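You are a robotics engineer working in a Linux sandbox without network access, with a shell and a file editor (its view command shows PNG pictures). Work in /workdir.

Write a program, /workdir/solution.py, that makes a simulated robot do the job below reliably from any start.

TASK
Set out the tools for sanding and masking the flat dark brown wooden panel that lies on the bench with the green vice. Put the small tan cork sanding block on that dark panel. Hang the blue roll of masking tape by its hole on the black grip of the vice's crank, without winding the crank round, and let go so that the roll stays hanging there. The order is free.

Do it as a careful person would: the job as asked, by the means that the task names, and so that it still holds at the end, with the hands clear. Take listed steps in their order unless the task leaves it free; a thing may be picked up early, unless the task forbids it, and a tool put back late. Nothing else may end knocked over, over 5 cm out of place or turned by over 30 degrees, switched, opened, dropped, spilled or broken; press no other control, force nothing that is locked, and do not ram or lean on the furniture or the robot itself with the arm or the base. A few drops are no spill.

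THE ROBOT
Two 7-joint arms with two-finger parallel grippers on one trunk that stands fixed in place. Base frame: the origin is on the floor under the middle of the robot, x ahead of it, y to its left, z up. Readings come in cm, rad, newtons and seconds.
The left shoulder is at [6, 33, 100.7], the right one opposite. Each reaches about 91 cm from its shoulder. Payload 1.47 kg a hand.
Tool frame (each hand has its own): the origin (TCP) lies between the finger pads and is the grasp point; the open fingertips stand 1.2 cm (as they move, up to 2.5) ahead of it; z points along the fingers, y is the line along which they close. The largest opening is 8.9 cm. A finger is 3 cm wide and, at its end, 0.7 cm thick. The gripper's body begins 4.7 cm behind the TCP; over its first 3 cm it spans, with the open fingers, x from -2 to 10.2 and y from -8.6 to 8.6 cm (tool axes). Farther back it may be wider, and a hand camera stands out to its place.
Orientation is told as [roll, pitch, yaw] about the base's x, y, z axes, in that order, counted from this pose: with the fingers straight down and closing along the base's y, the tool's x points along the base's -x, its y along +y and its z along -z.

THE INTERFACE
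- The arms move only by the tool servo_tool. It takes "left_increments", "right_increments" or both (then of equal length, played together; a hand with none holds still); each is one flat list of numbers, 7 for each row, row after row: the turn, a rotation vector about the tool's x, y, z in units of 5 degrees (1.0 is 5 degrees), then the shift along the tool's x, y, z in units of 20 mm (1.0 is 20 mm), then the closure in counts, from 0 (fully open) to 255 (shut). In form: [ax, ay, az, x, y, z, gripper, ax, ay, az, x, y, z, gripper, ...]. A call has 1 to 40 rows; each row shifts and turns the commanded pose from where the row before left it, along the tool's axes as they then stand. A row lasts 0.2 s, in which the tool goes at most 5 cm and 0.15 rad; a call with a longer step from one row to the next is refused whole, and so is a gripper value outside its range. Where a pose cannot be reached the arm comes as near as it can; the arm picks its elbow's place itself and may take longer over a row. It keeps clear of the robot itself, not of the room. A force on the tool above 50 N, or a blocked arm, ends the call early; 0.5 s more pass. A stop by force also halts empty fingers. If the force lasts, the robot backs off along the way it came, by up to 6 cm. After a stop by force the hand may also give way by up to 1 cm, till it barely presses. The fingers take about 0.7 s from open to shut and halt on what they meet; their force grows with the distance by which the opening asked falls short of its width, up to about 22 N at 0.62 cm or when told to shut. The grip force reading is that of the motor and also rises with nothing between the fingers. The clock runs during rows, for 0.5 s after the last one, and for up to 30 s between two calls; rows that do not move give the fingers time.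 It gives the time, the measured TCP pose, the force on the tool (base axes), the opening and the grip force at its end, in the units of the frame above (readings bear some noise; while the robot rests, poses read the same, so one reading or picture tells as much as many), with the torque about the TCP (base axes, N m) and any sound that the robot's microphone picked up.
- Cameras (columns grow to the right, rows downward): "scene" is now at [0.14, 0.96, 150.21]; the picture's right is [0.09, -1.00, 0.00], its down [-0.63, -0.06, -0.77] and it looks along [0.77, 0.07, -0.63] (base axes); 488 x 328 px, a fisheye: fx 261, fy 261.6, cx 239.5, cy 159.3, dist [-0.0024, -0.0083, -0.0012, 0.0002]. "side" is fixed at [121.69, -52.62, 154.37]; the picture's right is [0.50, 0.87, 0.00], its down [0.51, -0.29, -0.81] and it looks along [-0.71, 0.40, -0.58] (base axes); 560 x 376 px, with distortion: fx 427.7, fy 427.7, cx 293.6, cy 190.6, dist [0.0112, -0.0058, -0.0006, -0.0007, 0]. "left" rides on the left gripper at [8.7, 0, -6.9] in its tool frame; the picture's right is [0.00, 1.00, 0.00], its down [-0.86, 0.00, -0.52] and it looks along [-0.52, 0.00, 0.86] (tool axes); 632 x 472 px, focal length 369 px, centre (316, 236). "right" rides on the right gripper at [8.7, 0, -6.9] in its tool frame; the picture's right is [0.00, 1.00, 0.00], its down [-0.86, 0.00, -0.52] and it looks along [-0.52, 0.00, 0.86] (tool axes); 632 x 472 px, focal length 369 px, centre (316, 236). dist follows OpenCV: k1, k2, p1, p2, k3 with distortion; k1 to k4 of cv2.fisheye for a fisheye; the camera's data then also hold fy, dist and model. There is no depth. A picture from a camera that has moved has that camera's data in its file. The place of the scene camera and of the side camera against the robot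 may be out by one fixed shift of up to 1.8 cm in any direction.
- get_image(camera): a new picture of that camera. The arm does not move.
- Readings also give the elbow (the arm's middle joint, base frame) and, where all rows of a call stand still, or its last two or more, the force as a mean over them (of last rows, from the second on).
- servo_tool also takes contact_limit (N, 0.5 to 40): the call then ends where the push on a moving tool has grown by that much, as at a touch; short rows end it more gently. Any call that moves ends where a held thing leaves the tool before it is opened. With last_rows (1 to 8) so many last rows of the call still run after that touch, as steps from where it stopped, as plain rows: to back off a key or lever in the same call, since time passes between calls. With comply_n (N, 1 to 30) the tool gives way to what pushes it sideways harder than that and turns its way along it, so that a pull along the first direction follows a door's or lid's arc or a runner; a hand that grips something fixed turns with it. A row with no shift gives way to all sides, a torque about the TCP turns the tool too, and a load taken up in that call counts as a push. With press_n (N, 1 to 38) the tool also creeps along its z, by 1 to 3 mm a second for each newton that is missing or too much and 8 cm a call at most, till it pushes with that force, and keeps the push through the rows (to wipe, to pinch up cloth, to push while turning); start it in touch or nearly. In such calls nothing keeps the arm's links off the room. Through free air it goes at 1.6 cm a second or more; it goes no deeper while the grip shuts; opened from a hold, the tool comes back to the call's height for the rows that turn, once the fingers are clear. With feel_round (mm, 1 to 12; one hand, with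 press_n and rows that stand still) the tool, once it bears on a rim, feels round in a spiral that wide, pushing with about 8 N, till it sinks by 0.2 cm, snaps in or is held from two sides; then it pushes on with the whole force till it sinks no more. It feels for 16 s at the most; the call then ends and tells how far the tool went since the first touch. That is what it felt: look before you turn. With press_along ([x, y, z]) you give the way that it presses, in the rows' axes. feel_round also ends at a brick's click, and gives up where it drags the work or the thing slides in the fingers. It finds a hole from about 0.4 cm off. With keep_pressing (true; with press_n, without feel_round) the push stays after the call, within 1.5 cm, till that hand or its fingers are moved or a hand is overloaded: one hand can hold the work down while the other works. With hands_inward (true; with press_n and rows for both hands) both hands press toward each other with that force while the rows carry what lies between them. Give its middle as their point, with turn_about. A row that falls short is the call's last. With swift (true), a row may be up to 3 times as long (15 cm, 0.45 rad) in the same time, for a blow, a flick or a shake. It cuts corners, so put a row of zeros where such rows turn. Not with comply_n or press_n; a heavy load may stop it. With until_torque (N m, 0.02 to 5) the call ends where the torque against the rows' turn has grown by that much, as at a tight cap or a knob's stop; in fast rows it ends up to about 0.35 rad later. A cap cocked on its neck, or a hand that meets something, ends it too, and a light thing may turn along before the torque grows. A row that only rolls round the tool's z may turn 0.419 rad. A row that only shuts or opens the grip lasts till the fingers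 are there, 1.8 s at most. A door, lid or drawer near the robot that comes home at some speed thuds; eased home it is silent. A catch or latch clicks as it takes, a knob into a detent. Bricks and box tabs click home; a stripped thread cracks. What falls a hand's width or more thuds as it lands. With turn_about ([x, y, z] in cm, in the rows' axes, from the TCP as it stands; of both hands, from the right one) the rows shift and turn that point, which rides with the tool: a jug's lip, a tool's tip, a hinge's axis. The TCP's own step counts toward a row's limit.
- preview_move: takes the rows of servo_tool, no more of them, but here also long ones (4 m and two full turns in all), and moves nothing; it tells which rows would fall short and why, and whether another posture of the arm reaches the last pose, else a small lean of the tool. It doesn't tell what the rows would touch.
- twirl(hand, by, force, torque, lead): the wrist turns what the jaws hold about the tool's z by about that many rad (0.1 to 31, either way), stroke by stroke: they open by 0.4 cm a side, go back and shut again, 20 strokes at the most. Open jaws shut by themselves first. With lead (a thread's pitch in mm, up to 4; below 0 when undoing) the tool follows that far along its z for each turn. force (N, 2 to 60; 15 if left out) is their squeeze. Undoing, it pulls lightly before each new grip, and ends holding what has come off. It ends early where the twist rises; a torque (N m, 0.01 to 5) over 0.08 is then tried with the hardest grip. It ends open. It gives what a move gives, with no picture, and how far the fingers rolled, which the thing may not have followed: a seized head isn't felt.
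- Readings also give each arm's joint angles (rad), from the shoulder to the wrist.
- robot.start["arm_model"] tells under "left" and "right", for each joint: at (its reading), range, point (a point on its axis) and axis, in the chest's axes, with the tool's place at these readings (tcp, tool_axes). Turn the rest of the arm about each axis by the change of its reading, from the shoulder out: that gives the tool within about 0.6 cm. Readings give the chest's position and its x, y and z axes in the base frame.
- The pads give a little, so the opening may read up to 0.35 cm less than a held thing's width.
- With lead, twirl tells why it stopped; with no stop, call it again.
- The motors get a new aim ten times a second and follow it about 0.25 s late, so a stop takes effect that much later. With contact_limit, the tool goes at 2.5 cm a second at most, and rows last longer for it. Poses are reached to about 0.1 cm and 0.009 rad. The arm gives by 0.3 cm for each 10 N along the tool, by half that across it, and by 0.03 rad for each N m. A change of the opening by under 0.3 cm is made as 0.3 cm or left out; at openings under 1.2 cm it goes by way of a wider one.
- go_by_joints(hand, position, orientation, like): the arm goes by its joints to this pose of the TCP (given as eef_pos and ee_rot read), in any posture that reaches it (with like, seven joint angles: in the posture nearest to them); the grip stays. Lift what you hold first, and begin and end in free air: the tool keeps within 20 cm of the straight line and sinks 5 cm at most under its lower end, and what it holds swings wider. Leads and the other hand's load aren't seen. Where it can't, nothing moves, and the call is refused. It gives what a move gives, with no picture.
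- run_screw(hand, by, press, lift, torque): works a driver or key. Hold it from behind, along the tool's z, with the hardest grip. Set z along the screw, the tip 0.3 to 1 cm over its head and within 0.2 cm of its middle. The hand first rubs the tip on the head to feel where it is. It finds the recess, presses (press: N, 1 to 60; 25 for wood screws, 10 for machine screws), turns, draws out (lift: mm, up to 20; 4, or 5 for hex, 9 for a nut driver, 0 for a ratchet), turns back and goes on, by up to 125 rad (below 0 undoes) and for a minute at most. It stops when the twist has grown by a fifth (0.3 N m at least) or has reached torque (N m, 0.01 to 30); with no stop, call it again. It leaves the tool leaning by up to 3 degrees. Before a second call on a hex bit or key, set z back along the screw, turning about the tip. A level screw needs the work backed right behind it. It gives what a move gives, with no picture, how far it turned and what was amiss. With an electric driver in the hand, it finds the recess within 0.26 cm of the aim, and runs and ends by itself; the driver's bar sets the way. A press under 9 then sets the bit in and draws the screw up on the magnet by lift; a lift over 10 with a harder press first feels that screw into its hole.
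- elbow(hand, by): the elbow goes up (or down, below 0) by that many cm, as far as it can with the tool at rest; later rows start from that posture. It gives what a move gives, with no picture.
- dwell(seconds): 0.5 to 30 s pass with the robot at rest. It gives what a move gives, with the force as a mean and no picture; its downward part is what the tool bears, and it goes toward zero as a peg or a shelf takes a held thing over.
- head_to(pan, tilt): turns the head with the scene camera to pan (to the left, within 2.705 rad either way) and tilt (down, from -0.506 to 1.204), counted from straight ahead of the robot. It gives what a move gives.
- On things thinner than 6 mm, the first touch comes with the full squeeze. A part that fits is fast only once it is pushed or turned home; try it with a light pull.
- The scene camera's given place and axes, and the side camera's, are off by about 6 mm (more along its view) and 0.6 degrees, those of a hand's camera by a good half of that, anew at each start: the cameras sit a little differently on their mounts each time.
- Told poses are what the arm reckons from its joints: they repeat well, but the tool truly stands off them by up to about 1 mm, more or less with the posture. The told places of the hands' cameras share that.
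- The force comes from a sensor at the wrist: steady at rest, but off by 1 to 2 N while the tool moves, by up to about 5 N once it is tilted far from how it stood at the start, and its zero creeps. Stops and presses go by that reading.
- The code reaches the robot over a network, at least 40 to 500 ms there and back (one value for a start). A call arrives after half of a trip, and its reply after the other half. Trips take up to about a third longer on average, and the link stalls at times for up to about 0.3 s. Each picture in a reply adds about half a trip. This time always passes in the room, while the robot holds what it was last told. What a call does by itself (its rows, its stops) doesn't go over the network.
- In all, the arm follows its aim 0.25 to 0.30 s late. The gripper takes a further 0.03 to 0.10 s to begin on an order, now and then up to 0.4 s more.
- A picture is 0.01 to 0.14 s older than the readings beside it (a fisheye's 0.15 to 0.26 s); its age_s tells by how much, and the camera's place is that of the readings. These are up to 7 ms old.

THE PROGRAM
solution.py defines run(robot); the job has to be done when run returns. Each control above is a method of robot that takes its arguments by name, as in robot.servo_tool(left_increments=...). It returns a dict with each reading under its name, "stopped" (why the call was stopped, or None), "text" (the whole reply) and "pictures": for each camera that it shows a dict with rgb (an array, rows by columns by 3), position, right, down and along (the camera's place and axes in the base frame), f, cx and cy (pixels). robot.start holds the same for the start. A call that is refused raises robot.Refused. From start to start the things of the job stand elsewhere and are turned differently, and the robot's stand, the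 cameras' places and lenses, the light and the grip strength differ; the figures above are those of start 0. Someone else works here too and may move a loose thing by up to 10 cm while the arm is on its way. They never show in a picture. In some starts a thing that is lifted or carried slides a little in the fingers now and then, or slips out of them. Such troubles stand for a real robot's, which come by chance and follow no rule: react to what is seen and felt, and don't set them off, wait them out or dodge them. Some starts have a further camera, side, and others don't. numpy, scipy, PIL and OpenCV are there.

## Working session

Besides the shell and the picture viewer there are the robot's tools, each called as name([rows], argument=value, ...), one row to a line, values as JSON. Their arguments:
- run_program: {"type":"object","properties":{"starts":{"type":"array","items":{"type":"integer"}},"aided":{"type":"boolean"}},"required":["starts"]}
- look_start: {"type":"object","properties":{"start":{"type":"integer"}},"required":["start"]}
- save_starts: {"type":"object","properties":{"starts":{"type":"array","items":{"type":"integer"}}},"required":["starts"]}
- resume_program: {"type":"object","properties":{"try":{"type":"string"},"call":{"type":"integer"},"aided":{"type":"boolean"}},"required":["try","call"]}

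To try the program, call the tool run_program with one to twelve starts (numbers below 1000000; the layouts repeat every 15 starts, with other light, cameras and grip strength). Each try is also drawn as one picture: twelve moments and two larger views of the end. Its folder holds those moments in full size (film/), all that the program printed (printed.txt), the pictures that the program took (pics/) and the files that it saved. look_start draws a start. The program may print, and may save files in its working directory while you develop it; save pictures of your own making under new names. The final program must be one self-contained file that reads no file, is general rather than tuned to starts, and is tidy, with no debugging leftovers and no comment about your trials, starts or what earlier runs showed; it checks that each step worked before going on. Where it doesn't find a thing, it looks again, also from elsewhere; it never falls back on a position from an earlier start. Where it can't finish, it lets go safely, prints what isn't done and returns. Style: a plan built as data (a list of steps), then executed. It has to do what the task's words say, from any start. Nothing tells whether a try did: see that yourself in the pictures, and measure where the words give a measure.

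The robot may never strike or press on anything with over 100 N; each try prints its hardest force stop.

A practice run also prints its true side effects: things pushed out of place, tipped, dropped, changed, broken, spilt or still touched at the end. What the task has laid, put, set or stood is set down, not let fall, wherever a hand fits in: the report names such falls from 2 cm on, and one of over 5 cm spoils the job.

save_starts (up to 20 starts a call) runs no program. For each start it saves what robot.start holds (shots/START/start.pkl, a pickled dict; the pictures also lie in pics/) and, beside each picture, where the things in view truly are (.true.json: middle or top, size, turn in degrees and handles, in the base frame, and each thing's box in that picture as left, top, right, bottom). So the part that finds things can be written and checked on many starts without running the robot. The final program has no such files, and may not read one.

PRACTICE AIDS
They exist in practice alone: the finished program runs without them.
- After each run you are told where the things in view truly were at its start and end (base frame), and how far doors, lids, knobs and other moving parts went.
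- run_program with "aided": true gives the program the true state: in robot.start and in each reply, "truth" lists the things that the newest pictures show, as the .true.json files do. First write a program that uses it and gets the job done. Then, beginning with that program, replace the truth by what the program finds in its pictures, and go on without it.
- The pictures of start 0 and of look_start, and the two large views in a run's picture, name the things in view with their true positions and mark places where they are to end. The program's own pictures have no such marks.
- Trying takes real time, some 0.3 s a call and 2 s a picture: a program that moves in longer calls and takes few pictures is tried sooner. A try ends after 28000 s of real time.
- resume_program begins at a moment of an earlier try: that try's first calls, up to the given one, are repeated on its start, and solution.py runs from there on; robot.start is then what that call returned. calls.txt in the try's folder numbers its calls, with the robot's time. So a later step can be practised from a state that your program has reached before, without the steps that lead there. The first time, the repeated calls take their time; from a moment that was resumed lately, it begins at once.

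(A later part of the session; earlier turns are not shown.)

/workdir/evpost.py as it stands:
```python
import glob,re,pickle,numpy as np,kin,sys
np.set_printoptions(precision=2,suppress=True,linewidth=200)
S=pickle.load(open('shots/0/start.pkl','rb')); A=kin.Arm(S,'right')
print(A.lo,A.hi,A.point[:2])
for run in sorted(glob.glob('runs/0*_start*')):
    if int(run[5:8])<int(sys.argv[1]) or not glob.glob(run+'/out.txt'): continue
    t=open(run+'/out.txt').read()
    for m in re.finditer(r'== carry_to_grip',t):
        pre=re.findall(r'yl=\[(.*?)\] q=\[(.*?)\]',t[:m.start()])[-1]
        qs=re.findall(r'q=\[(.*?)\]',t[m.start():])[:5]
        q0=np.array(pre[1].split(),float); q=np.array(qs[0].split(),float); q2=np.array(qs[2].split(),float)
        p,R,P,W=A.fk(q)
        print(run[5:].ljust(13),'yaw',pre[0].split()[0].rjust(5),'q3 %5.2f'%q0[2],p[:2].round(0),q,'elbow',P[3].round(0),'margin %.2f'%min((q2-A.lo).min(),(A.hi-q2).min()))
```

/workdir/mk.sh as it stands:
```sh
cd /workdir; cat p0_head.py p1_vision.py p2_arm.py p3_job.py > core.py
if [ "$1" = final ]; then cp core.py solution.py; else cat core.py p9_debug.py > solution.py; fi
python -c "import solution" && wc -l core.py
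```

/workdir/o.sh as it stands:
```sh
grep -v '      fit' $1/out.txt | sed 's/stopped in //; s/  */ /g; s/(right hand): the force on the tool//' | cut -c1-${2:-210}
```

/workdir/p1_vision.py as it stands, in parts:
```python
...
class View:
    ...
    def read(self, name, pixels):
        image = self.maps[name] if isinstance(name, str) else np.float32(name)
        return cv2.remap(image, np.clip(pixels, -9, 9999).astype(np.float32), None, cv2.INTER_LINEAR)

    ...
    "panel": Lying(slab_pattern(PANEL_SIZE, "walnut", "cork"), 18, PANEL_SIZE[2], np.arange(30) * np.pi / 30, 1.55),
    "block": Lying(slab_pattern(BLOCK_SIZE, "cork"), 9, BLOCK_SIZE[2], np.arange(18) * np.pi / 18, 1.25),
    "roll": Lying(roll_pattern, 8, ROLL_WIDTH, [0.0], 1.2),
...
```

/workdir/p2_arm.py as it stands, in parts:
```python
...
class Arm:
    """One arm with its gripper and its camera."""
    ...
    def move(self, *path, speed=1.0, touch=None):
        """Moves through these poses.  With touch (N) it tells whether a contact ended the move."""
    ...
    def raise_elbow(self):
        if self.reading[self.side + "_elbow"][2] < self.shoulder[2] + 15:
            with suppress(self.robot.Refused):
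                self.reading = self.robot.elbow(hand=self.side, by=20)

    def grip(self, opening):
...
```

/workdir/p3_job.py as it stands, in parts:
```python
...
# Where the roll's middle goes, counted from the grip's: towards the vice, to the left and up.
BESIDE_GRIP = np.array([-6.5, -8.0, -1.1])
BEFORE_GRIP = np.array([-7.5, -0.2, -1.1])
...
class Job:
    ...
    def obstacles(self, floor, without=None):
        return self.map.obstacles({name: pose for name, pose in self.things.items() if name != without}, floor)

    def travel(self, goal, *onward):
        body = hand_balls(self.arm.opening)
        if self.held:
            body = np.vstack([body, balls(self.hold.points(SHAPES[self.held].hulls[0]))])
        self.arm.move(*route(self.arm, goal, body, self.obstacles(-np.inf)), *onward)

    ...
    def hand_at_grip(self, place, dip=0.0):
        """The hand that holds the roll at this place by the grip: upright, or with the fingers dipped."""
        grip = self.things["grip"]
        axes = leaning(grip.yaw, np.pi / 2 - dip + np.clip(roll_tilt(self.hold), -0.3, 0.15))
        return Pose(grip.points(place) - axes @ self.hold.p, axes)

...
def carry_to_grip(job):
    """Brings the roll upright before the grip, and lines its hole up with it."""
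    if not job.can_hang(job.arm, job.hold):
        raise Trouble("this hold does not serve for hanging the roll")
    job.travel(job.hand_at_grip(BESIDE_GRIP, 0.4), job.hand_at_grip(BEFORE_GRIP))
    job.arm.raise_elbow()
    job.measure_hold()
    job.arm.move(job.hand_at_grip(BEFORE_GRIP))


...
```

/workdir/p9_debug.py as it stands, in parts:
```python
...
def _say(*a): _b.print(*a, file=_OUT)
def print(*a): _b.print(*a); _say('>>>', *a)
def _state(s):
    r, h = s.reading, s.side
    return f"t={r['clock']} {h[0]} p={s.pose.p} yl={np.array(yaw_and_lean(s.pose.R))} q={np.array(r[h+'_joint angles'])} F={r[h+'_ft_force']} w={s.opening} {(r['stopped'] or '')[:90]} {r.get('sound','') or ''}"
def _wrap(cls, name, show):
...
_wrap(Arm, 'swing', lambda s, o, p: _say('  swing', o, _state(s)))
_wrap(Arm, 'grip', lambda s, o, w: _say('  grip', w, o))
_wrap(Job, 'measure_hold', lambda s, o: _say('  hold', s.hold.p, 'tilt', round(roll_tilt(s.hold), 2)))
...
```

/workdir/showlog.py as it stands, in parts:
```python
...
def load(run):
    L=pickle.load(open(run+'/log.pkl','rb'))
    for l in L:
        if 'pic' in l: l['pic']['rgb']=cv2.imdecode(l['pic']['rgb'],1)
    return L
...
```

View /workdir/v/a.png

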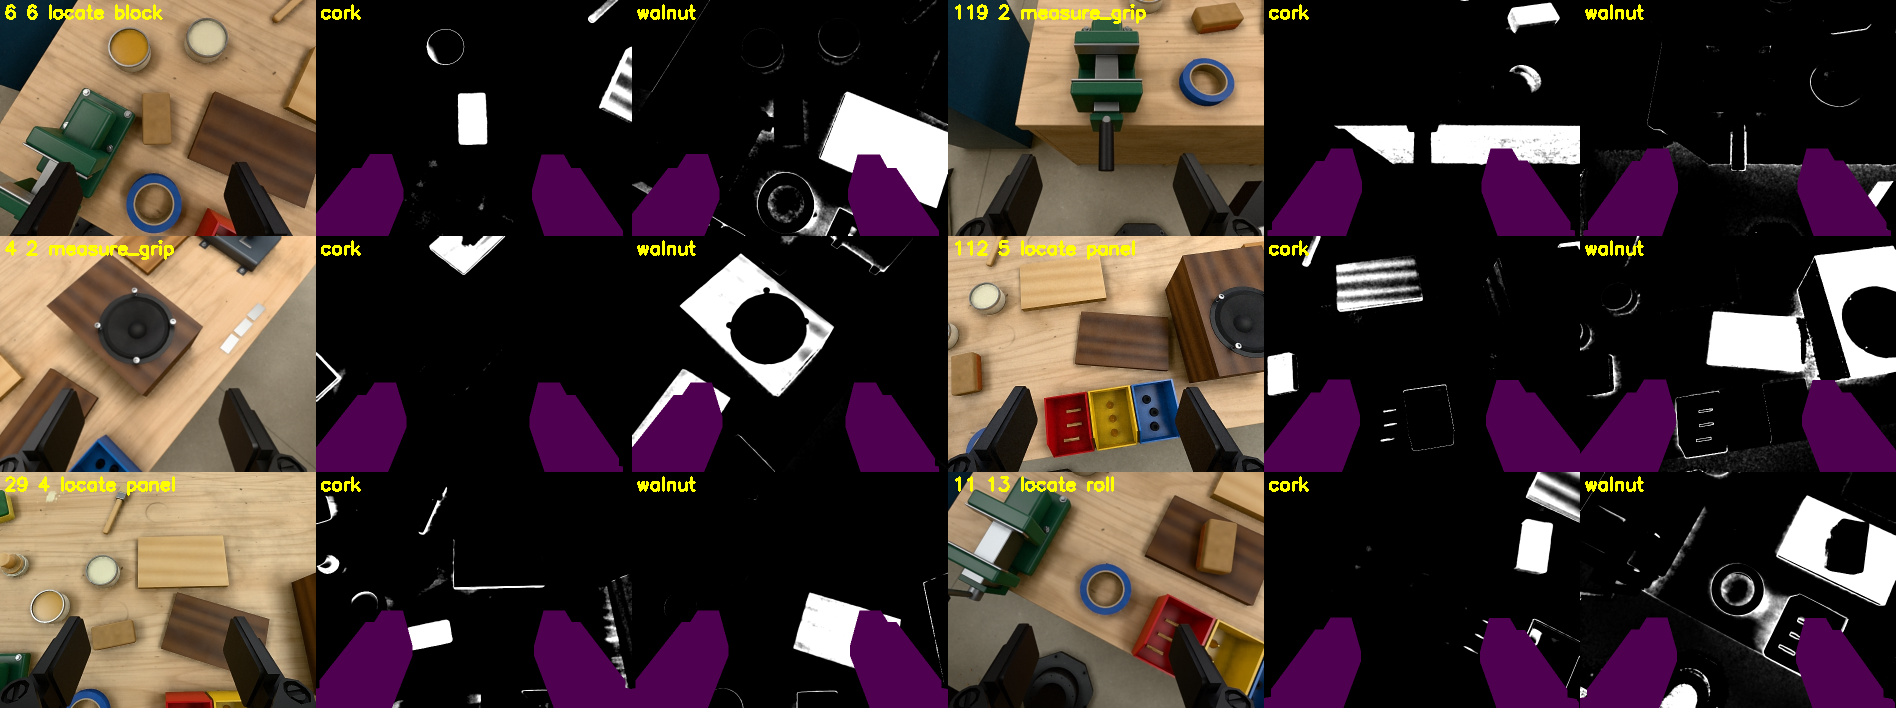

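```bash
cd /workdir && sed -i 's|np.arange(18) \* np.pi / 18, 1.25)|np.arange(18) * np.pi / 18, 1.4)|' p1_vision.py && sh mk.sh && cat > brief.py <<'E'
import sys,re,glob,numpy as np
for run in sys.argv[1:]:
    t=open(run+'/out.txt').read()
    print(run[5:],[m[4:].replace('While trying to ','')[-75:] for m in re.findall(r'>>> .*',t) if 'Done:' not in m or 'NOT' in m])
E
```

```text
1175 core.py
```

run_program(starts=[112,113,109,128,120,130,134,127], aided=true)

```text
start 112: the program ran to its end; ended at 121 s after 74 calls; force stops 0; side effects: none; picture: runs/014_start112/film.png
truly, at the start (base frame, cm): cork sanding block middle [74.5, -4.4, 89.7], turned -86.0 degrees; walnut top panel middle [77.9, -48.7, 88.9], turned 77.0 degrees; masking tape middle [54.2, -11.2, 89.2], turned 93.0 degrees; bench vice crank middle [44.9, 15.0, 97.3], turned to 0.0 degrees (shut 0.0, open 2400.0); bench vice jaw middle [52.8, 15.0, 95.4], slid to 0.0 (shut 0.0, open 6.0); wooden dowel middle [53.5, -31.3, 88.7], turned -90.0 degrees; parts bin middle [57.5, -32.0, 91.6], turned -90.0 degrees; wooden dowel middle [57.0, -32.4, 88.7], turned -90.0 degrees; wooden dowel middle [60.5, -32.6, 88.7], turned -90.0 degrees; brass spike middle [53.5, -42.4, 89.5], turned -90.0 degrees; brass spike middle [57.0, -42.5, 89.5], turned -90.0 degrees; parts bin middle [57.5, -42.5, 91.6], turned -90.0 degrees
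truly, at the end (base frame, cm): cork sanding block middle [77.8, -49.0, 91.5], turned -103.0 degrees; walnut top panel middle [77.9, -48.7, 88.9], turned 77.0 degrees; masking tape middle [43.0, 15.0, 97.3], turned 89.0 degrees; rubber foot middle [53.5, -53.0, 88.8], turned -90.0 degrees; parts bin middle [57.5, -53.0, 91.6], turned -90.0 degrees; brass spike middle [53.5, -42.4, 89.5], turned -90.0 degrees; rubber foot middle [57.0, -53.6, 88.8], turned -90.0 degrees; parts bin middle [57.5, -42.5, 91.6], turned -90.0 degrees; brass spike middle [57.0, -42.5, 89.5], turned -90.0 degrees
truly, parts that move: bench vice crank turns from 0 (shut) to 2400 (open) degrees: 0 at the start, 0 to 0 on the way, 0 at the end; bench vice jaw slides from 0 (shut) to 60 (open) mm: 0 at the start, 0 to 0 on the way, 0 at the end; fourth woofer screw slides from 0 (shut) to 14 (open) mm: 0 at the start, 0 to 0 on the way, 0 at the end; first woofer screw slides from 0 (shut) to 14 (open) mm: 0 at the start, 0 to 0 on the way, 0 at the end
While trying to put the cork block on the dark panel: the block is no longer there
Done: get ready and find the vice
Done: put the cork block on the dark panel
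Done: hang the roll of tape on the crank's grip
Done: take the hands clear

start 113: the program ran to its end; ended at 95 s after 63 calls; force stops 0; side effects: none; picture: runs/014_start113/film.png
truly, at the start (base frame, cm): cork sanding block middle [81.1, -23.8, 89.7], turned 94.0 degrees; walnut top panel middle [80.1, -47.0, 88.9], turned 93.0 degrees; masking tape middle [58.6, -14.6, 89.2], turned -41.0 degrees; bench vice crank middle [44.9, 10.0, 97.3], turned to 0.0 degrees (shut 0.0, open 2400.0); bench vice jaw middle [52.8, 10.0, 95.4], slid to 0.0 (shut 0.0, open 6.0); wooden dowel middle [53.5, -29.4, 88.7], turned -90.0 degrees; brass spike middle [53.5, -40.5, 89.5], turned -90.0 degrees; parts bin middle [57.5, -30.1, 91.6], turned -90.0 degrees; wooden dowel middle [57.0, -30.5, 88.7], turned -90.0 degrees; parts bin middle [57.5, -40.6, 91.6], turned -90.0 degrees; brass spike middle [57.0, -40.6, 89.5], turned -90.0 degrees; wooden dowel middle [60.5, -30.7, 88.7], turned -90.0 degrees; brass spike middle [60.5, -40.4, 89.5], turned -90.0 degrees; rubber foot middle [53.5, -51.1, 88.8], turned -90.0 degrees; parts bin middle [57.5, -51.1, 91.6], turned -90.0 degrees; rubber foot middle [57.0, -51.7, 88.8], turned -90.0 degrees
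truly, at the end (base frame, cm): cork sanding block middle [80.0, -47.4, 91.5], turned 93.0 degrees; walnut top panel middle [80.1, -47.0, 88.9], turned 93.0 degrees; masking tape middle [42.5, 10.0, 97.2], turned -91.0 degrees; rubber foot middle [53.5, -51.1, 88.8], turned -90.0 degrees; parts bin middle [57.5, -51.1, 91.6], turned -90.0 degrees; brass spike middle [53.5, -40.5, 89.5], turned -90.0 degrees; rubber foot middle [57.0, -51.7, 88.8], turned -90.0 degrees; parts bin middle [57.5, -40.6, 91.6], turned -90.0 degrees
truly, parts that move: bench vice crank turns from 0 (shut) to 2400 (open) degrees: 0 at the start, 0 to 0 on the way, 0 at the end; bench vice jaw slides from 0 (shut) to 60 (open) mm: 0 at the start, 0 to 0 on the way, 0 at the end; first woofer screw slides from 0 (shut) to 14 (open) mm: 0 at the start, 0 to 0 on the way, 0 at the end; fourth woofer screw slides from 0 (shut) to 14 (open) mm: 0 at the start, 0 to 0 on the way, 0 at the end; second woofer screw slides from 0 (shut) to 14 (open) mm: 0 at the start, 0 to 0 on the way, 0 at the end
Done: get ready and find the vice
Done: put the cork block on the dark panel
Done: hang the roll of tape on the crank's grip
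Done: take the hands clear

start 109: the program ran to its end; ended at 146 s after 86 calls; force stops 0; side effects: none; picture: runs/014_start109/film.png
truly, at the start (base frame, cm): cork sanding block middle [65.8, -61.2, 89.7], turned 4.0 degrees; walnut top panel middle [32.5, -84.7, 88.9], turned -124.0 degrees; masking tape middle [52.2, -44.3, 89.2], turned -55.0 degrees; bench vice crank middle [49.4, -21.1, 97.3], turned to 0.0 degrees (shut 0.0, open 2400.0); bench vice jaw middle [55.0, -26.7, 95.4], slid to 0.0 (shut 0.0, open 6.0); parts bin middle [30.0, -58.4, 91.6], turned -135.0 degrees; wooden dowel middle [27.7, -55.1, 88.7], turned -135.0 degrees; wooden dowel middle [29.4, -58.3, 88.7], turned -135.0 degrees; wooden dowel middle [31.7, -60.9, 88.7], turned -135.0 degrees; parts bin middle [22.6, -65.8, 91.6], turned -135.0 degrees; brass spike middle [19.8, -62.9, 89.5], turned -135.0 degrees; brass spike middle [22.2, -65.5, 89.5], turned -135.0 degrees
truly, at the end (base frame, cm): cork sanding block middle [32.5, -85.1, 91.5], turned 12.0 degrees; walnut top panel middle [32.5, -84.7, 88.9], turned -124.0 degrees; masking tape middle [48.1, -19.8, 97.3], turned -135.0 degrees; parts bin middle [30.0, -58.4, 91.6], turned -135.0 degrees; wooden dowel middle [27.7, -55.1, 88.7], turned -135.0 degrees; wooden dowel middle [29.4, -58.3, 88.7], turned -135.0 degrees; wooden dowel middle [31.7, -60.9, 88.7], turned -135.0 degrees; parts bin middle [22.6, -65.8, 91.6], turned -135.0 degrees; brass spike middle [24.8, -67.8, 89.5], turned -135.0 degrees; brass spike middle [22.2, -65.5, 89.5], turned -135.0 degrees; brass spike middle [19.8, -62.9, 89.5], turned -135.0 degrees
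truly, parts that move: bench vice crank turns from 0 (shut) to 2400 (open) degrees: 0 at the start, 0 to 0 on the way, 0 at the end; bench vice jaw slides from 0 (shut) to 60 (open) mm: 0 at the start, 0 to 0 on the way, 0 at the end; first woofer screw slides from 0 (shut) to 14 (open) mm: 0 at the start, 0 to 0 on the way, 0 at the end; fourth woofer screw slides from 0 (shut) to 14 (open) mm: 0 at the start, 0 to 0 on the way, 0 at the end
While trying to put the cork block on the dark panel: the block has moved
Done: get ready and find the vice
Done: put the cork block on the dark panel
Done: hang the roll of tape on the crank's grip
Done: take the hands clear

start 128: the program ran to its end; ended at 176 s after 109 calls; force stops 0; side effects: none; picture: runs/014_start128/film.png
truly, at the start (base frame, cm): cork sanding block middle [81.1, -23.8, 89.7], turned 94.0 degrees; walnut top panel middle [80.1, -47.0, 88.9], turned 93.0 degrees; masking tape middle [58.6, -14.6, 89.2], turned -41.0 degrees; bench vice crank middle [44.9, 10.0, 97.3], turned to 0.0 degrees (shut 0.0, open 2400.0); bench vice jaw middle [52.8, 10.0, 95.4], slid to 0.0 (shut 0.0, open 6.0); wooden dowel middle [53.5, -29.4, 88.7], turned -90.0 degrees; parts bin middle [57.5, -30.1, 91.6], turned -90.0 degrees; brass spike middle [53.5, -40.5, 89.5], turned -90.0 degrees; wooden dowel middle [57.0, -30.5, 88.7], turned -90.0 degrees; parts bin middle [57.5, -40.6, 91.6], turned -90.0 degrees; brass spike middle [57.0, -40.6, 89.5], turned -90.0 degrees; wooden dowel middle [60.5, -30.7, 88.7], turned -90.0 degrees; brass spike middle [60.5, -40.4, 89.5], turned -90.0 degrees; rubber foot middle [53.5, -51.1, 88.8], turned -90.0 degrees; parts bin middle [57.5, -51.1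, 91.6], turned -90.0 degrees; rubber foot middle [57.0, -51.7, 88.8], turned -90.0 degrees
truly, at the end (base frame, cm): cork sanding block middle [80.0, -47.3, 91.5], turned 93.0 degrees; walnut top panel middle [80.1, -47.0, 88.9], turned 93.0 degrees; masking tape middle [42.8, 10.0, 97.2], turned -91.0 degrees; rubber foot middle [53.5, -51.1, 88.8], turned -90.0 degrees; parts bin middle [57.5, -51.1, 91.6], turned -90.0 degrees; brass spike middle [53.5, -40.5, 89.5], turned -90.0 degrees; rubber foot middle [57.0, -51.7, 88.8], turned -90.0 degrees; parts bin middle [57.5, -40.6, 91.6], turned -90.0 degrees
truly, parts that move: bench vice crank turns from 0 (shut) to 2400 (open) degrees: 0 at the start, 0 to 0 on the way, 0 at the end; bench vice jaw slides from 0 (shut) to 60 (open) mm: 0 at the start, 0 to 0 on the way, 0 at the end
While trying to put the cork block on the dark panel: the block slid down in the fingers
While trying to hang the roll of tape on the crank's grip: the right arm fell short of its aim
Done: get ready and find the vice
Done: put the cork block on the dark panel
Done: hang the roll of tape on the crank's grip
Done: take the hands clear

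start 120: the program ran to its end; ended at 104 s after 62 calls; force stops 0; side effects: none; picture: runs/014_start120/film.png
truly, at the start (base frame, cm): cork sanding block middle [56.5, -15.2, 89.7], turned 141.0 degrees; walnut top panel middle [78.0, -39.1, 88.9], turned -90.0 degrees; masking tape middle [70.0, 0.6, 89.2], turned -54.0 degrees; bench vice crank middle [44.9, 15.0, 97.3], turned to 0.0 degrees (shut 0.0, open 2400.0); bench vice jaw middle [52.8, 15.0, 95.4], slid to 0.0 (shut 0.0, open 6.0); wooden dowel middle [53.5, -34.4, 88.7], turned -90.0 degrees; parts bin middle [57.5, -35.1, 91.6], turned -90.0 degrees; wooden dowel middle [57.0, -35.5, 88.7], turned -90.0 degrees; wooden dowel middle [60.5, -35.7, 88.7], turned -90.0 degrees
truly, at the end (base frame, cm): cork sanding block middle [78.0, -39.9, 91.5], turned 91.0 degrees; walnut top panel middle [78.0, -39.1, 88.9], turned -90.0 degrees; masking tape middle [42.9, 15.0, 97.3], turned -91.0 degrees; rubber foot middle [53.5, -56.1, 88.8], turned -90.0 degrees; brass spike middle [53.5, -45.5, 89.5], turned -90.0 degrees; parts bin middle [57.5, -56.1, 91.6], turned -90.0 degrees; parts bin middle [57.5, -45.6, 91.6], turned -90.0 degrees; brass spike middle [57.0, -45.6, 89.5], turned -90.0 degrees; rubber foot middle [57.0, -56.7, 88.8], turned -90.0 degrees
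truly, parts that move: bench vice crank turns from 0 (shut) to 2400 (open) degrees: 0 at the start, 0 to 0 on the way, 0 at the end; bench vice jaw slides from 0 (shut) to 60 (open) mm: 0 at the start, 0 to 0 on the way, 0 at the end
Done: get ready and find the vice
Done: put the cork block on the dark panel
Done: hang the roll of tape on the crank's grip
Done: take the hands clear

start 130: the program ran to its end; ended at 136 s after 73 calls; force stops 0; side effects: none; picture: runs/014_start130/film.png
truly, at the start (base frame, cm): cork sanding block middle [93.1, -12.4, 89.7], turned 98.0 degrees; walnut top panel middle [77.1, -33.6, 88.9], turned 99.0 degrees; masking tape middle [68.8, -9.4, 89.2], turned -133.0 degrees; bench vice crank middle [44.9, 15.0, 97.3], turned to 0.0 degrees (shut 0.0, open 2400.0); bench vice jaw middle [52.8, 15.0, 95.4], slid to 0.0 (shut 0.0, open 6.0); wooden dowel middle [53.5, -23.7, 88.7], turned -90.0 degrees; parts bin middle [57.5, -24.4, 91.6], turned -90.0 degrees; wooden dowel middle [57.0, -24.8, 88.7], turned -90.0 degrees; brass spike middle [53.5, -34.8, 89.5], turned -90.0 degrees; brass spike middle [57.0, -34.9, 89.5], turned -90.0 degrees; parts bin middle [57.5, -34.9, 91.6], turned -90.0 degrees; wooden dowel middle [60.5, -25.0, 88.7], turned -90.0 degrees; brass spike middle [60.5, -34.7, 89.5], turned -90.0 degrees; rubber foot middle [53.5, -45.4, 88.8], turned -90.0 degrees; parts bin middle [57.5, -45.4, 91.6], turned -90.0 degrees; rubber foot middle [57.0, -46.0, 88.8], turned -90.0 degrees
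truly, at the end (base frame, cm): cork sanding block middle [78.3, -33.3, 91.5], turned 24.0 degrees; walnut top panel middle [77.1, -33.6, 88.9], turned 99.0 degrees; masking tape middle [42.8, 15.0, 97.3], turned -91.0 degrees; rubber foot middle [53.5, -45.4, 88.8], turned -90.0 degrees; first woofer screw middle [68.3, -69.4, 104.3], slid to 0.0 (shut 0.0, open 1.4); parts bin middle [57.5, -45.4, 91.6], turned -90.0 degrees; rubber foot middle [57.0, -46.0, 88.8], turned -90.0 degrees
truly, parts that move: bench vice crank turns from 0 (shut) to 2400 (open) degrees: 0 at the start, 0 to 0 on the way, 0 at the end; bench vice jaw slides from 0 (shut) to 60 (open) mm: 0 at the start, 0 to 0 on the way, 0 at the end; first woofer screw slides from 0 (shut) to 14 (open) mm: 0 at the start, 0 to 0 on the way, 0 at the end; fourth woofer screw slides from 0 (shut) to 14 (open) mm: 0 at the start, 0 to 0 on the way, 0 at the end
While trying to hang the roll of tape on the crank's grip: the roll has moved
Done: get ready and find the vice
Done: put the cork block on the dark panel
Done: hang the roll of tape on the crank's grip
Done: take the hands clear

start 134: the program ran to its end; ended at 129 s after 66 calls; force stops 0; side effects: none; picture: runs/014_start134/film.png
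truly, at the start (base frame, cm): cork sanding block middle [53.3, -65.6, 89.7], turned -35.0 degrees; walnut top panel middle [33.8, -84.7, 88.9], turned -153.0 degrees; masking tape middle [44.2, -47.9, 89.2], turned 69.0 degrees; bench vice crank middle [49.4, -21.1, 97.3], turned to 0.0 degrees (shut 0.0, open 2400.0); bench vice jaw middle [55.0, -26.7, 95.4], slid to 0.0 (shut 0.0, open 6.0); parts bin middle [25.2, -63.2, 91.6], turned -135.0 degrees; wooden dowel middle [22.9, -59.9, 88.7], turned -135.0 degrees; wooden dowel middle [24.6, -63.1, 88.7], turned -135.0 degrees; wooden dowel middle [26.9, -65.7, 88.7], turned -135.0 degrees; parts bin middle [17.7, -70.6, 91.6], turned -135.0 degrees; brass spike middle [15.0, -67.7, 89.5], turned -135.0 degrees; brass spike middle [17.4, -70.3, 89.5], turned -135.0 degrees; brass spike middle [20.0, -72.6, 89.5], turned -135.0 degrees
truly, at the end (base frame, cm): cork sanding block middle [33.6, -84.3, 91.5], turned -154.0 degrees; walnut top panel middle [33.8, -84.7, 88.9], turned -153.0 degrees; masking tape middle [48.0, -19.7, 97.3], turned 44.0 degrees; parts bin middle [25.2, -63.2, 91.6], turned -135.0 degrees; wooden dowel middle [22.9, -59.9, 88.7], turned -135.0 degrees; wooden dowel middle [24.6, -63.1, 88.7], turned -135.0 degrees; wooden dowel middle [26.9, -65.7, 88.7], turned -135.0 degrees
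truly, parts that move: bench vice crank turns from 0 (shut) to 2400 (open) degrees: 0 at the start, 0 to 0 on the way, 0 at the end; bench vice jaw slides from 0 (shut) to 60 (open) mm: 0 at the start, 0 to 0 on the way, 0 at the end; first woofer screw slides from 0 (shut) to 14 (open) mm: 0 at the start, 0 to 0 on the way, 0 at the end; fourth woofer screw slides from 0 (shut) to 14 (open) mm: 0 at the start, 0 to 0 on the way, 0 at the end
Done: get ready and find the vice
Done: put the cork block on the dark panel
Done: hang the roll of tape on the crank's grip
Done: take the hands clear

start 127: the program ran to its end; ended at 154 s after 99 calls; force stops 0; side effects: none; picture: runs/014_start127/film.png
truly, at the start (base frame, cm): cork sanding block middle [74.5, -4.4, 89.7], turned -86.0 degrees; walnut top panel middle [77.9, -48.7, 88.9], turned 77.0 degrees; masking tape middle [54.2, -11.2, 89.2], turned 93.0 degrees; bench vice crank middle [44.9, 15.0, 97.3], turned to 0.0 degrees (shut 0.0, open 2400.0); bench vice jaw middle [52.8, 15.0, 95.4], slid to 0.0 (shut 0.0, open 6.0); wooden dowel middle [53.5, -31.3, 88.7], turned -90.0 degrees; parts bin middle [57.5, -32.0, 91.6], turned -90.0 degrees; wooden dowel middle [57.0, -32.4, 88.7], turned -90.0 degrees; brass spike middle [53.5, -42.4, 89.5], turned -90.0 degrees; wooden dowel middle [60.5, -32.6, 88.7], turned -90.0 degrees; parts bin middle [57.5, -42.5, 91.6], turned -90.0 degrees; brass spike middle [57.0, -42.5, 89.5], turned -90.0 degrees; brass spike middle [60.5, -42.3, 89.5], turned -90.0 degrees
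truly, at the end (base frame, cm): cork sanding block middle [77.8, -48.8, 91.5], turned -103.0 degrees; walnut top panel middle [77.9, -48.7, 88.9], turned 77.0 degrees; masking tape middle [42.9, 15.0, 97.3], turned 90.0 degrees; rubber foot middle [53.5, -53.0, 88.8], turned -90.0 degrees; parts bin middle [57.5, -53.0, 91.6], turned -90.0 degrees; brass spike middle [53.5, -42.4, 89.5], turned -90.0 degrees; rubber foot middle [57.0, -53.6, 88.8], turned -90.0 degrees; parts bin middle [57.5, -42.5, 91.6], turned -90.0 degrees; brass spike middle [57.0, -42.5, 89.5], turned -90.0 degrees
truly, parts that move: bench vice crank turns from 0 (shut) to 2400 (open) degrees: 0 at the start, 0 to 0 on the way, 0 at the end; bench vice jaw slides from 0 (shut) to 60 (open) mm: 0 at the start, 0 to 0 on the way, 0 at the end; fourth woofer screw slides from 0 (shut) to 14 (open) mm: 0 at the start, 0 to 0 on the way, 0 at the end; first woofer screw slides from 0 (shut) to 14 (open) mm: 0 at the start, 0 to 0 on the way, 0 at the end
While trying to put the cork block on the dark panel: stopped in row 15 (right hand): the held thing left the tool; the commanded pose is now the measured one
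While trying to put the cork block on the dark panel: the block slid down in the fingers
Done: get ready and find the vice
Done: put the cork block on the dark panel
Done: hang the roll of tape on the crank's grip
Done: take the hands clear
```

```bash
cd /workdir && python evpost.py 14; sh o.sh runs/014_start128 200 | grep -v ' survey' | sed -n '/== carry_to_grip/,/== measure_grip/p' | grep -v look | head -16; for r in 128 127; do sh o.sh runs/014_start$r 150 | grep -B8 'slid down' | cut -c1-150; done
```

```text
[-3.05 -2.02 -3.05 -0.05 -3.05 -1.66 -3.05] [3.05 2.06 3.05 3.16 3.05 3.11 3.05] [[  6.   -33.   100.69]
 [  6.   -33.   100.69]]
014_start109  yaw -0.17 q3  0.50 [ 38. -16.] [-0.5  -0.96  1.6   2.54 -0.65  1.06  2.14] elbow [-13. -17. 117.] margin 0.54
014_start112  yaw  0.17 q3  0.74 [34. 10.] [ 0.72  0.37  0.83  2.25 -1.77  1.76  2.48] elbow [ 14. -21. 127.] margin 0.60
014_start113  yaw  0.88 q3  0.43 [34.  5.] [-0.31 -0.84  1.64  2.44 -1.19  0.8   2.44] elbow [-13. -21. 120.] margin 0.49
014_start120  yaw  -0.7 q3 -0.06 [34. 10.] [ 0.8   0.34  0.74  2.24 -1.74  1.73  2.48] elbow [ 13. -21. 127.] margin 0.59
014_start127  yaw  0.35 q3  0.69 [34. 11.] [ 0.78  0.34  0.76  2.25 -1.76  1.72  2.48] elbow [ 13. -21. 127.] margin 0.59
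014_start128  yaw  0.87 q3  0.42 [34.  5.] [-0.26 -1.56  1.61  2.56 -0.1   0.32  1.71] elbow [-21. -20. 101.] margin 0.09
014_start128  yaw  0.35 q3  0.02 [34.  5.] [-0.33 -0.81  1.66  2.44 -1.23  0.82  2.47] elbow [-13. -21. 121.] margin 0.47
014_start130  yaw   0.7 q3 -0.01 [34. 10.] [ 0.63  0.43  0.94  2.24 -1.81  1.84  2.47] elbow [ 16. -21. 126.] margin 0.61
014_start134  yaw -0.52 q3 -0.06 [ 38. -16.] [-0.52 -0.93  1.62  2.52 -0.67  1.11  2.17] elbow [-12. -17. 118.] margin 0.56
== carry_to_grip 4.2
 move t=102.8 r p=[33.79 5.35 98.72] yl=[0. 1.58] q=[-0.26 -1.56 1.61 2.56 -0.1 0.32 1.71] F=[0.4, 2.1, -2.9] w=2.0 err [ 0.04 -0.11 -0.05] top 99.4
 hold [-0.05 -4.4 0.83] tilt -0.0
 move t=106.5 r p=[34.43 5.52 98.91] yl=[-0. 1.58] q=[-0.27 -1.92 1.68 2.5 0.76 0.44 1.07] F=[0.3, 1.7, -2.8] w=2.0 err [-0.01 0.08 -0.04] top 99.0
== hang_on_grip 4.6
 move t=107.5 r p=[34.42 5.52 98.91] yl=[-0. 1.58] q=[-0.27 -1.93 1.68 2.5 0.76 0.44 1.07] F=[0.2, 1.8, -2.6] w=2.0 err [-7.32 0.11 -0.04] top 99.0
 grip 0 2.0
 move t=109.5 r p=[34.41 5.4 99. ] yl=[-0.01 1.56] q=[-0.27 -1.9 1.67 2.5 0.76 0.44 1.05] F=[0.2, 1.8, -2.7] w=2.0 err [-0.03 -0.04 0.05] top 99.0
>>> While trying to hang the roll of tape on the crank's grip: the right arm fell short of its aim
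 grip 0 2.0
 move t=117.3 r p=[ 63.38 -10.61 92.56] yl=[ 0.44 -0. ] q=[-0.11 0.63 0.67 1.42 -0.39 1.23 0.16] F=[-0.2, -0.2, -0.8] w=2.0 err [ 0.06 -0.07 -0. ] top 104.7
 hold [-0.02 -4.4 0.85] tilt 0.0
 move t=118.8 r p=[ 63.29 -10.49 92.15] yl=[0.44 0.01] q=[-0.11 0.62 0.67 1.44 -0.39 1.2 0.16] F=[-0.4, 0.1, -0.3] w=2.0 err [0. 0.07 0.06] top 92.1
 move t=120.6 r p=[ 63.28 -10.45 90.54] yl=[0.44 0. ] q=[-0.12 0.65 0.68 1.46 -0.42 1.18 0.18] F=[-0.4, 0.0, 0.0] w=2.0 row 5  changed by as much as was asked; the err [-0.01 0.11 1.45] top 89.1
 grip 4.0 4.0
 move t=123.5 r p=[ 63.28 -10.49 98.51] yl=[0.44 0. ] q=[-0.1 0.6 0.69 1.29 -0.37 1.38 0.14] F=[0.3, -0.3, -0.1] w=4.0 err [ 0.02 0.07 -0.03] top 98.5
 move t=34.3 r p=[ 80.82 -23.91 94.5 ] yl=[0.07 0.4 ] q=[ 0.13 0.76 -0. 1.15 -0.03 0.83 0.07] F=[0.3, -0.1, 0.0] w=8.89 err [ 0.02 -0.06 0.05] top 94.
 move t=36.5 r p=[ 80.85 -23.81 90.95] yl=[0.08 0.41] q=[ 0.13 0.78 0. 1.23 -0.03 0.73 0.06] F=[0.2, 0.3, -0.5] w=8.89 err [ 0.05 0.04 -0. ] top 91.0
 grip 0 6.2
 move t=39.9 r p=[ 80.81 -23.82 93.37] yl=[0.08 0.41] q=[ 0.13 0.76 0. 1.19 -0.03 0.79 0.06] F=[0.0, 0.0, -0.7] w=6.01 err [-0.03 -0.02 -0.04] top 93.
 look 10 [('cork', [81.1, -23.8, 89.7], 95.0, 0), ('waln', [80.1, -47.0, 88.9], 93.0, 0), ('mask', [58.6, -14.6, 89.2], -41.0, 0)]
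 hold [-1.07 -0. 3.19] tilt 0.43
 move t=41.4 r p=[ 80.83 -23.86 93.4 ] yl=[0.08 0.41] q=[ 0.12 0.75 0.01 1.19 -0.02 0.78 0.05] F=[0.2, 0.1, -0.4] w=6.01 row 3  changed by as much as 
 grip 8.88 8.89
>>> While trying to put the cork block on the dark panel: the block slid down in the fingers
 move t=64.4 r p=[ 76.01 -26.37 94.32] yl=[0. 0.27] q=[ 0.11 0.64 -0.01 1.31 -0.03 0.93 0.11] F=[-0.2, -0.4, 0.0] w=8.88 err [-0.04 0.01 -0.03] top 94
 move t=66.4 r p=[ 76.11 -26.38 90.91] yl=[-0.01 0.27] q=[ 0.11 0.67 -0.01 1.35 -0.03 0.85 0.12] F=[-0.2, -0.3, 0.4] w=8.88 err [0.06 0. 0.06] top 90.
 grip 0 6.2
 move t=70.2 r p=[ 76.12 -26.34 93.53] yl=[-0.01 0.28] q=[ 0.11 0.64 -0.01 1.31 -0.03 0.91 0.12] F=[-0.3, -0.1, 1.8] w=6.0 err [0.01 0.06 0.1 ] top 93
 look 16 [('cork', [76.5, -26.4, 89.7], -89.0, 0), ('waln', [77.9, -48.7, 88.9], 77.0, 0), ('mask', [54.2, -11.2, 89.2], 93.0, 0)]
 hold [-0.59 0. 3.49] tilt 0.22
 move t=71.6 r p=[ 76.11 -26.35 93.53] yl=[-0.01 0.28] q=[ 0.11 0.64 -0.01 1.31 -0.03 0.91 0.12] F=[0.0, 0.0, 1.4] w=6.0 row 3  changed by as much as 
 grip 8.88 8.88
>>> While trying to put the cork block on the dark panel: the block slid down in the fingers
```

```bash
cd /workdir && grep -n -i -B4 -A3 elbow runs/014_start128/calls.txt | cut -c1-150 | head -30; cp solution.py keep.py; cat > solution.py <<'E'
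import numpy as np
def run(robot):
    def show(t,r): print(t,r['clock'],r['right_eef_pos'],r['right_joint angles'],r['right_elbow'],r['stopped'],r['text'][:300].replace('\n',' ') if t[0]=='e' else '')
    show('s',robot.start)
    rows=[0,0,0,0,0,0.5,255]*8
    r=robot.preview_move(right_increments=rows); print({k:(v if k!='pictures' else 0) for k,v in r.items() if not k.startswith('left')})
    show('e',robot.elbow(hand='right',by=20))
    show('e',robot.elbow(hand='right',by=20))
    show('m',robot.servo_tool(right_increments=[0,0,0,0,0,0.1,255]*3))
    show('e',robot.elbow(hand='right',by=20))
E
```

```text
64-64 93.5 s servo_tool
65-65 95.0 s servo_tool
66-66 95.2 s get_image
67-67 102.8 s servo_tool
68:68 104.1 s elbow
69-69 104.2 s get_image
70-70 106.5 s servo_tool
71-71 107.5 s servo_tool
```

resume_program(try="014_start128", call=67)

```text
start 128: the program ran to its end; ended at 108 s after 5 calls; force stops 0; side effects: masking tape is still touched; picture: runs/015_start128/film.png
truly, at the start (base frame, cm): cork sanding block middle [81.1, -23.8, 89.7], turned 94.0 degrees; walnut top panel middle [80.1, -47.0, 88.9], turned 93.0 degrees; masking tape middle [58.6, -14.6, 89.2], turned -41.0 degrees; bench vice crank middle [44.9, 10.0, 97.3], turned to 0.0 degrees (shut 0.0, open 2400.0); bench vice jaw middle [52.8, 10.0, 95.4], slid to 0.0 (shut 0.0, open 6.0); wooden dowel middle [53.5, -29.4, 88.7], turned -90.0 degrees; parts bin middle [57.5, -30.1, 91.6], turned -90.0 degrees; brass spike middle [53.5, -40.5, 89.5], turned -90.0 degrees; wooden dowel middle [57.0, -30.5, 88.7], turned -90.0 degrees; parts bin middle [57.5, -40.6, 91.6], turned -90.0 degrees; brass spike middle [57.0, -40.6, 89.5], turned -90.0 degrees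; wooden dowel middle [60.5, -30.7, 88.7], turned -90.0 degrees; brass spike middle [60.5, -40.4, 89.5], turned -90.0 degrees; rubber foot middle [53.5, -51.1, 88.8], turned -90.0 degrees; parts bin middle [57.5, -51.1, 91.6], turned -90.0 degrees; rubber foot middle [57.0, -51.7, 88.8], turned -90.0 degrees
truly, at the end (base frame, cm): cork sanding block middle [80.0, -47.3, 91.5], turned 93.0 degrees; walnut top panel middle [80.1, -47.0, 88.9], turned 93.0 degrees; masking tape middle [35.3, 10.0, 98.5], turned -90.0 degrees; bench vice crank middle [44.9, 10.0, 97.3], turned to 0.0 degrees (shut 0.0, open 2400.0); bench vice jaw middle [52.8, 10.0, 95.4], slid to 0.0 (shut 0.0, open 6.0); wooden dowel middle [53.5, -29.4, 88.7], turned -90.0 degrees; wooden dowel middle [57.0, -30.5, 88.7], turned -90.0 degrees; parts bin middle [57.5, -30.1, 91.6], turned -90.0 degrees
truly, parts that move: bench vice crank turns from 0 (shut) to 2400 (open) degrees: 0 at the start, 0 to 0 on the way, 0 at the end; bench vice jaw slides from 0 (shut) to 60 (open) mm: 0 at the start, 0 to 0 on the way, 0 at the end
s 102.8 [33.79, 5.37, 98.71] [-0.262, -1.56, 1.613, 2.559, -0.105, 0.321, 1.705] [-20.89, -20.39, 100.78] None 
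{'stopped': None, 'text': "right hand would fall short: row 3, 4, 5, 6, 7, 8 (row 3: the arm would meet the robot's body; short by 1.0 cm and 0.0 rad; another posture of the arm reaches the last pose)", 'right hand would fall short': "row 3, 4, 5, 6, 7, 8 (row 3: the arm would meet the robot's body; short by 1.0 cm and 0.0 rad; another posture of the arm reaches the last pose)", 'pictures': 0}
e 104.2 [33.76, 5.39, 98.71] [-0.264, -1.511, 1.597, 2.555, -0.236, 0.33, 1.801] [-20.91, -20.29, 102.29] None clock: 104.2 left_eef_pos: [36.67, 51.88, 127.97] left_ee_rot: [0.002, 0.302, -2.59] left_ft_force: [0.4, 1.0, -0.4] left_torque: [-0.14, 0.05, -0.02] left_width: 8.89 left_grasp_force: 0.1 left_joint angles: [-0.529, -0.435, -0.014, 1.63, -0.007, 1.644, 0.005] left_elbow: [-0.6, 29.19, 129.5] right
e 105.2 [33.76, 5.38, 98.72] [-0.264, -1.511, 1.597, 2.555, -0.236, 0.33, 1.801] [-20.91, -20.29, 102.29] None clock: 105.2 left_eef_pos: [36.67, 51.88, 127.96] left_ee_rot: [0.002, 0.302, -2.59] left_ft_force: [0.3, 1.0, 0.0] left_torque: [-0.14, 0.04, -0.03] left_width: 8.89 left_grasp_force: 0.0 left_joint angles: [-0.529, -0.435, -0.014, 1.63, -0.007, 1.644, 0.005] left_elbow: [-0.6, 29.19, 129.5] right_
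m 107.3 [34.32, 5.44, 98.62] [-0.271, -1.759, 1.677, 2.539, 0.435, 0.339, 1.311] [-20.2, -20.29, 94.7] None 
e 108.3 [34.32, 5.43, 98.63] [-0.271, -1.759, 1.677, 2.539, 0.435, 0.339, 1.311] [-20.2, -20.29, 94.7] None clock: 108.3 left_eef_pos: [36.67, 51.89, 127.96] left_ee_rot: [0.002, 0.302, -2.59] left_ft_force: [0.3, 1.0, -0.2] left_torque: [-0.14, 0.04, -0.03] left_width: 8.89 left_grasp_force: 0.0 left_joint angles: [-0.529, -0.435, -0.014, 1.63, -0.007, 1.644, 0.005] left_elbow: [-0.6, 29.19, 129.5] right
```

```bash
cd /workdir && python - <<'E'
def sub(f,old,new):
    s=open(f).read(); assert s.count(old)==1,(f,old,s.count(old)); open(f,'w').write(s.replace(old,new))
sub('p2_arm.py','''        if self.reading[self.side + "_elbow"][2] < self.shoulder[2] + 15:
            with suppress(self.robot.Refused):
                self.reading = self.robot.elbow(hand=self.side, by=20)
''','''        with suppress(self.robot.Refused):
            self.reading = self.robot.elbow(hand=self.side, by=20)
''')
sub('p3_job.py','''    job.travel(job.hand_at_grip(BESIDE_GRIP, 0.4), job.hand_at_grip(BEFORE_GRIP))
    job.arm.raise_elbow()
''','''    job.travel(job.hand_at_grip(BESIDE_GRIP, 0.7))
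    job.arm.raise_elbow()
    job.arm.move(job.hand_at_grip(BEFORE_GRIP))
''')
sub('p3_job.py','BESIDE_GRIP = np.array([-6.5, -8.0, -1.1])','BESIDE_GRIP = np.array([-8.0, -7.5, -1.1])')
sub('p3_job.py','def travel(self, goal, *onward):','def travel(self, goal):')
sub('p3_job.py','self.obstacles(-np.inf)), *onward)','self.obstacles(-np.inf)))')
sub('p9_debug.py',"_wrap(Arm, 'grip'","_wrap(Arm, 'raise_elbow', lambda s, o: _say('  elbow', _state(s)))\n_wrap(Arm, 'grip'")
E
sh mk.sh; cat > evpost.py <<'E'
import glob,re,pickle,numpy as np,kin,sys
np.set_printoptions(precision=2,suppress=True,linewidth=200)
S=pickle.load(open('shots/0/start.pkl','rb')); A=kin.Arm(S,'right')
for run in sorted(glob.glob('runs/0*_start*')):
    if int(run[5:8])<int(sys.argv[1]) or not glob.glob(run+'/out.txt'): continue
    t=open(run+'/out.txt').read()
    for m in re.finditer(r'== carry_to_grip',t):
        Q=np.array([x.split() for x in re.findall(r'q=\[(.*?)\]',t[m.start():])[:7]],float)
        top=re.findall(r'top ([\d.]+)',t[m.start():])[0]
        print(run[5:].ljust(13),top,Q[0][:3],Q[1][:3],Q[2],'elbow z',[int(A.fk(q)[2][3][2]) for q in Q[[0,1,2,4]]],'margin %.2f'%min((Q-A.lo).min(),(A.hi-Q).min()))
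E
```

```text
1175 core.py
```

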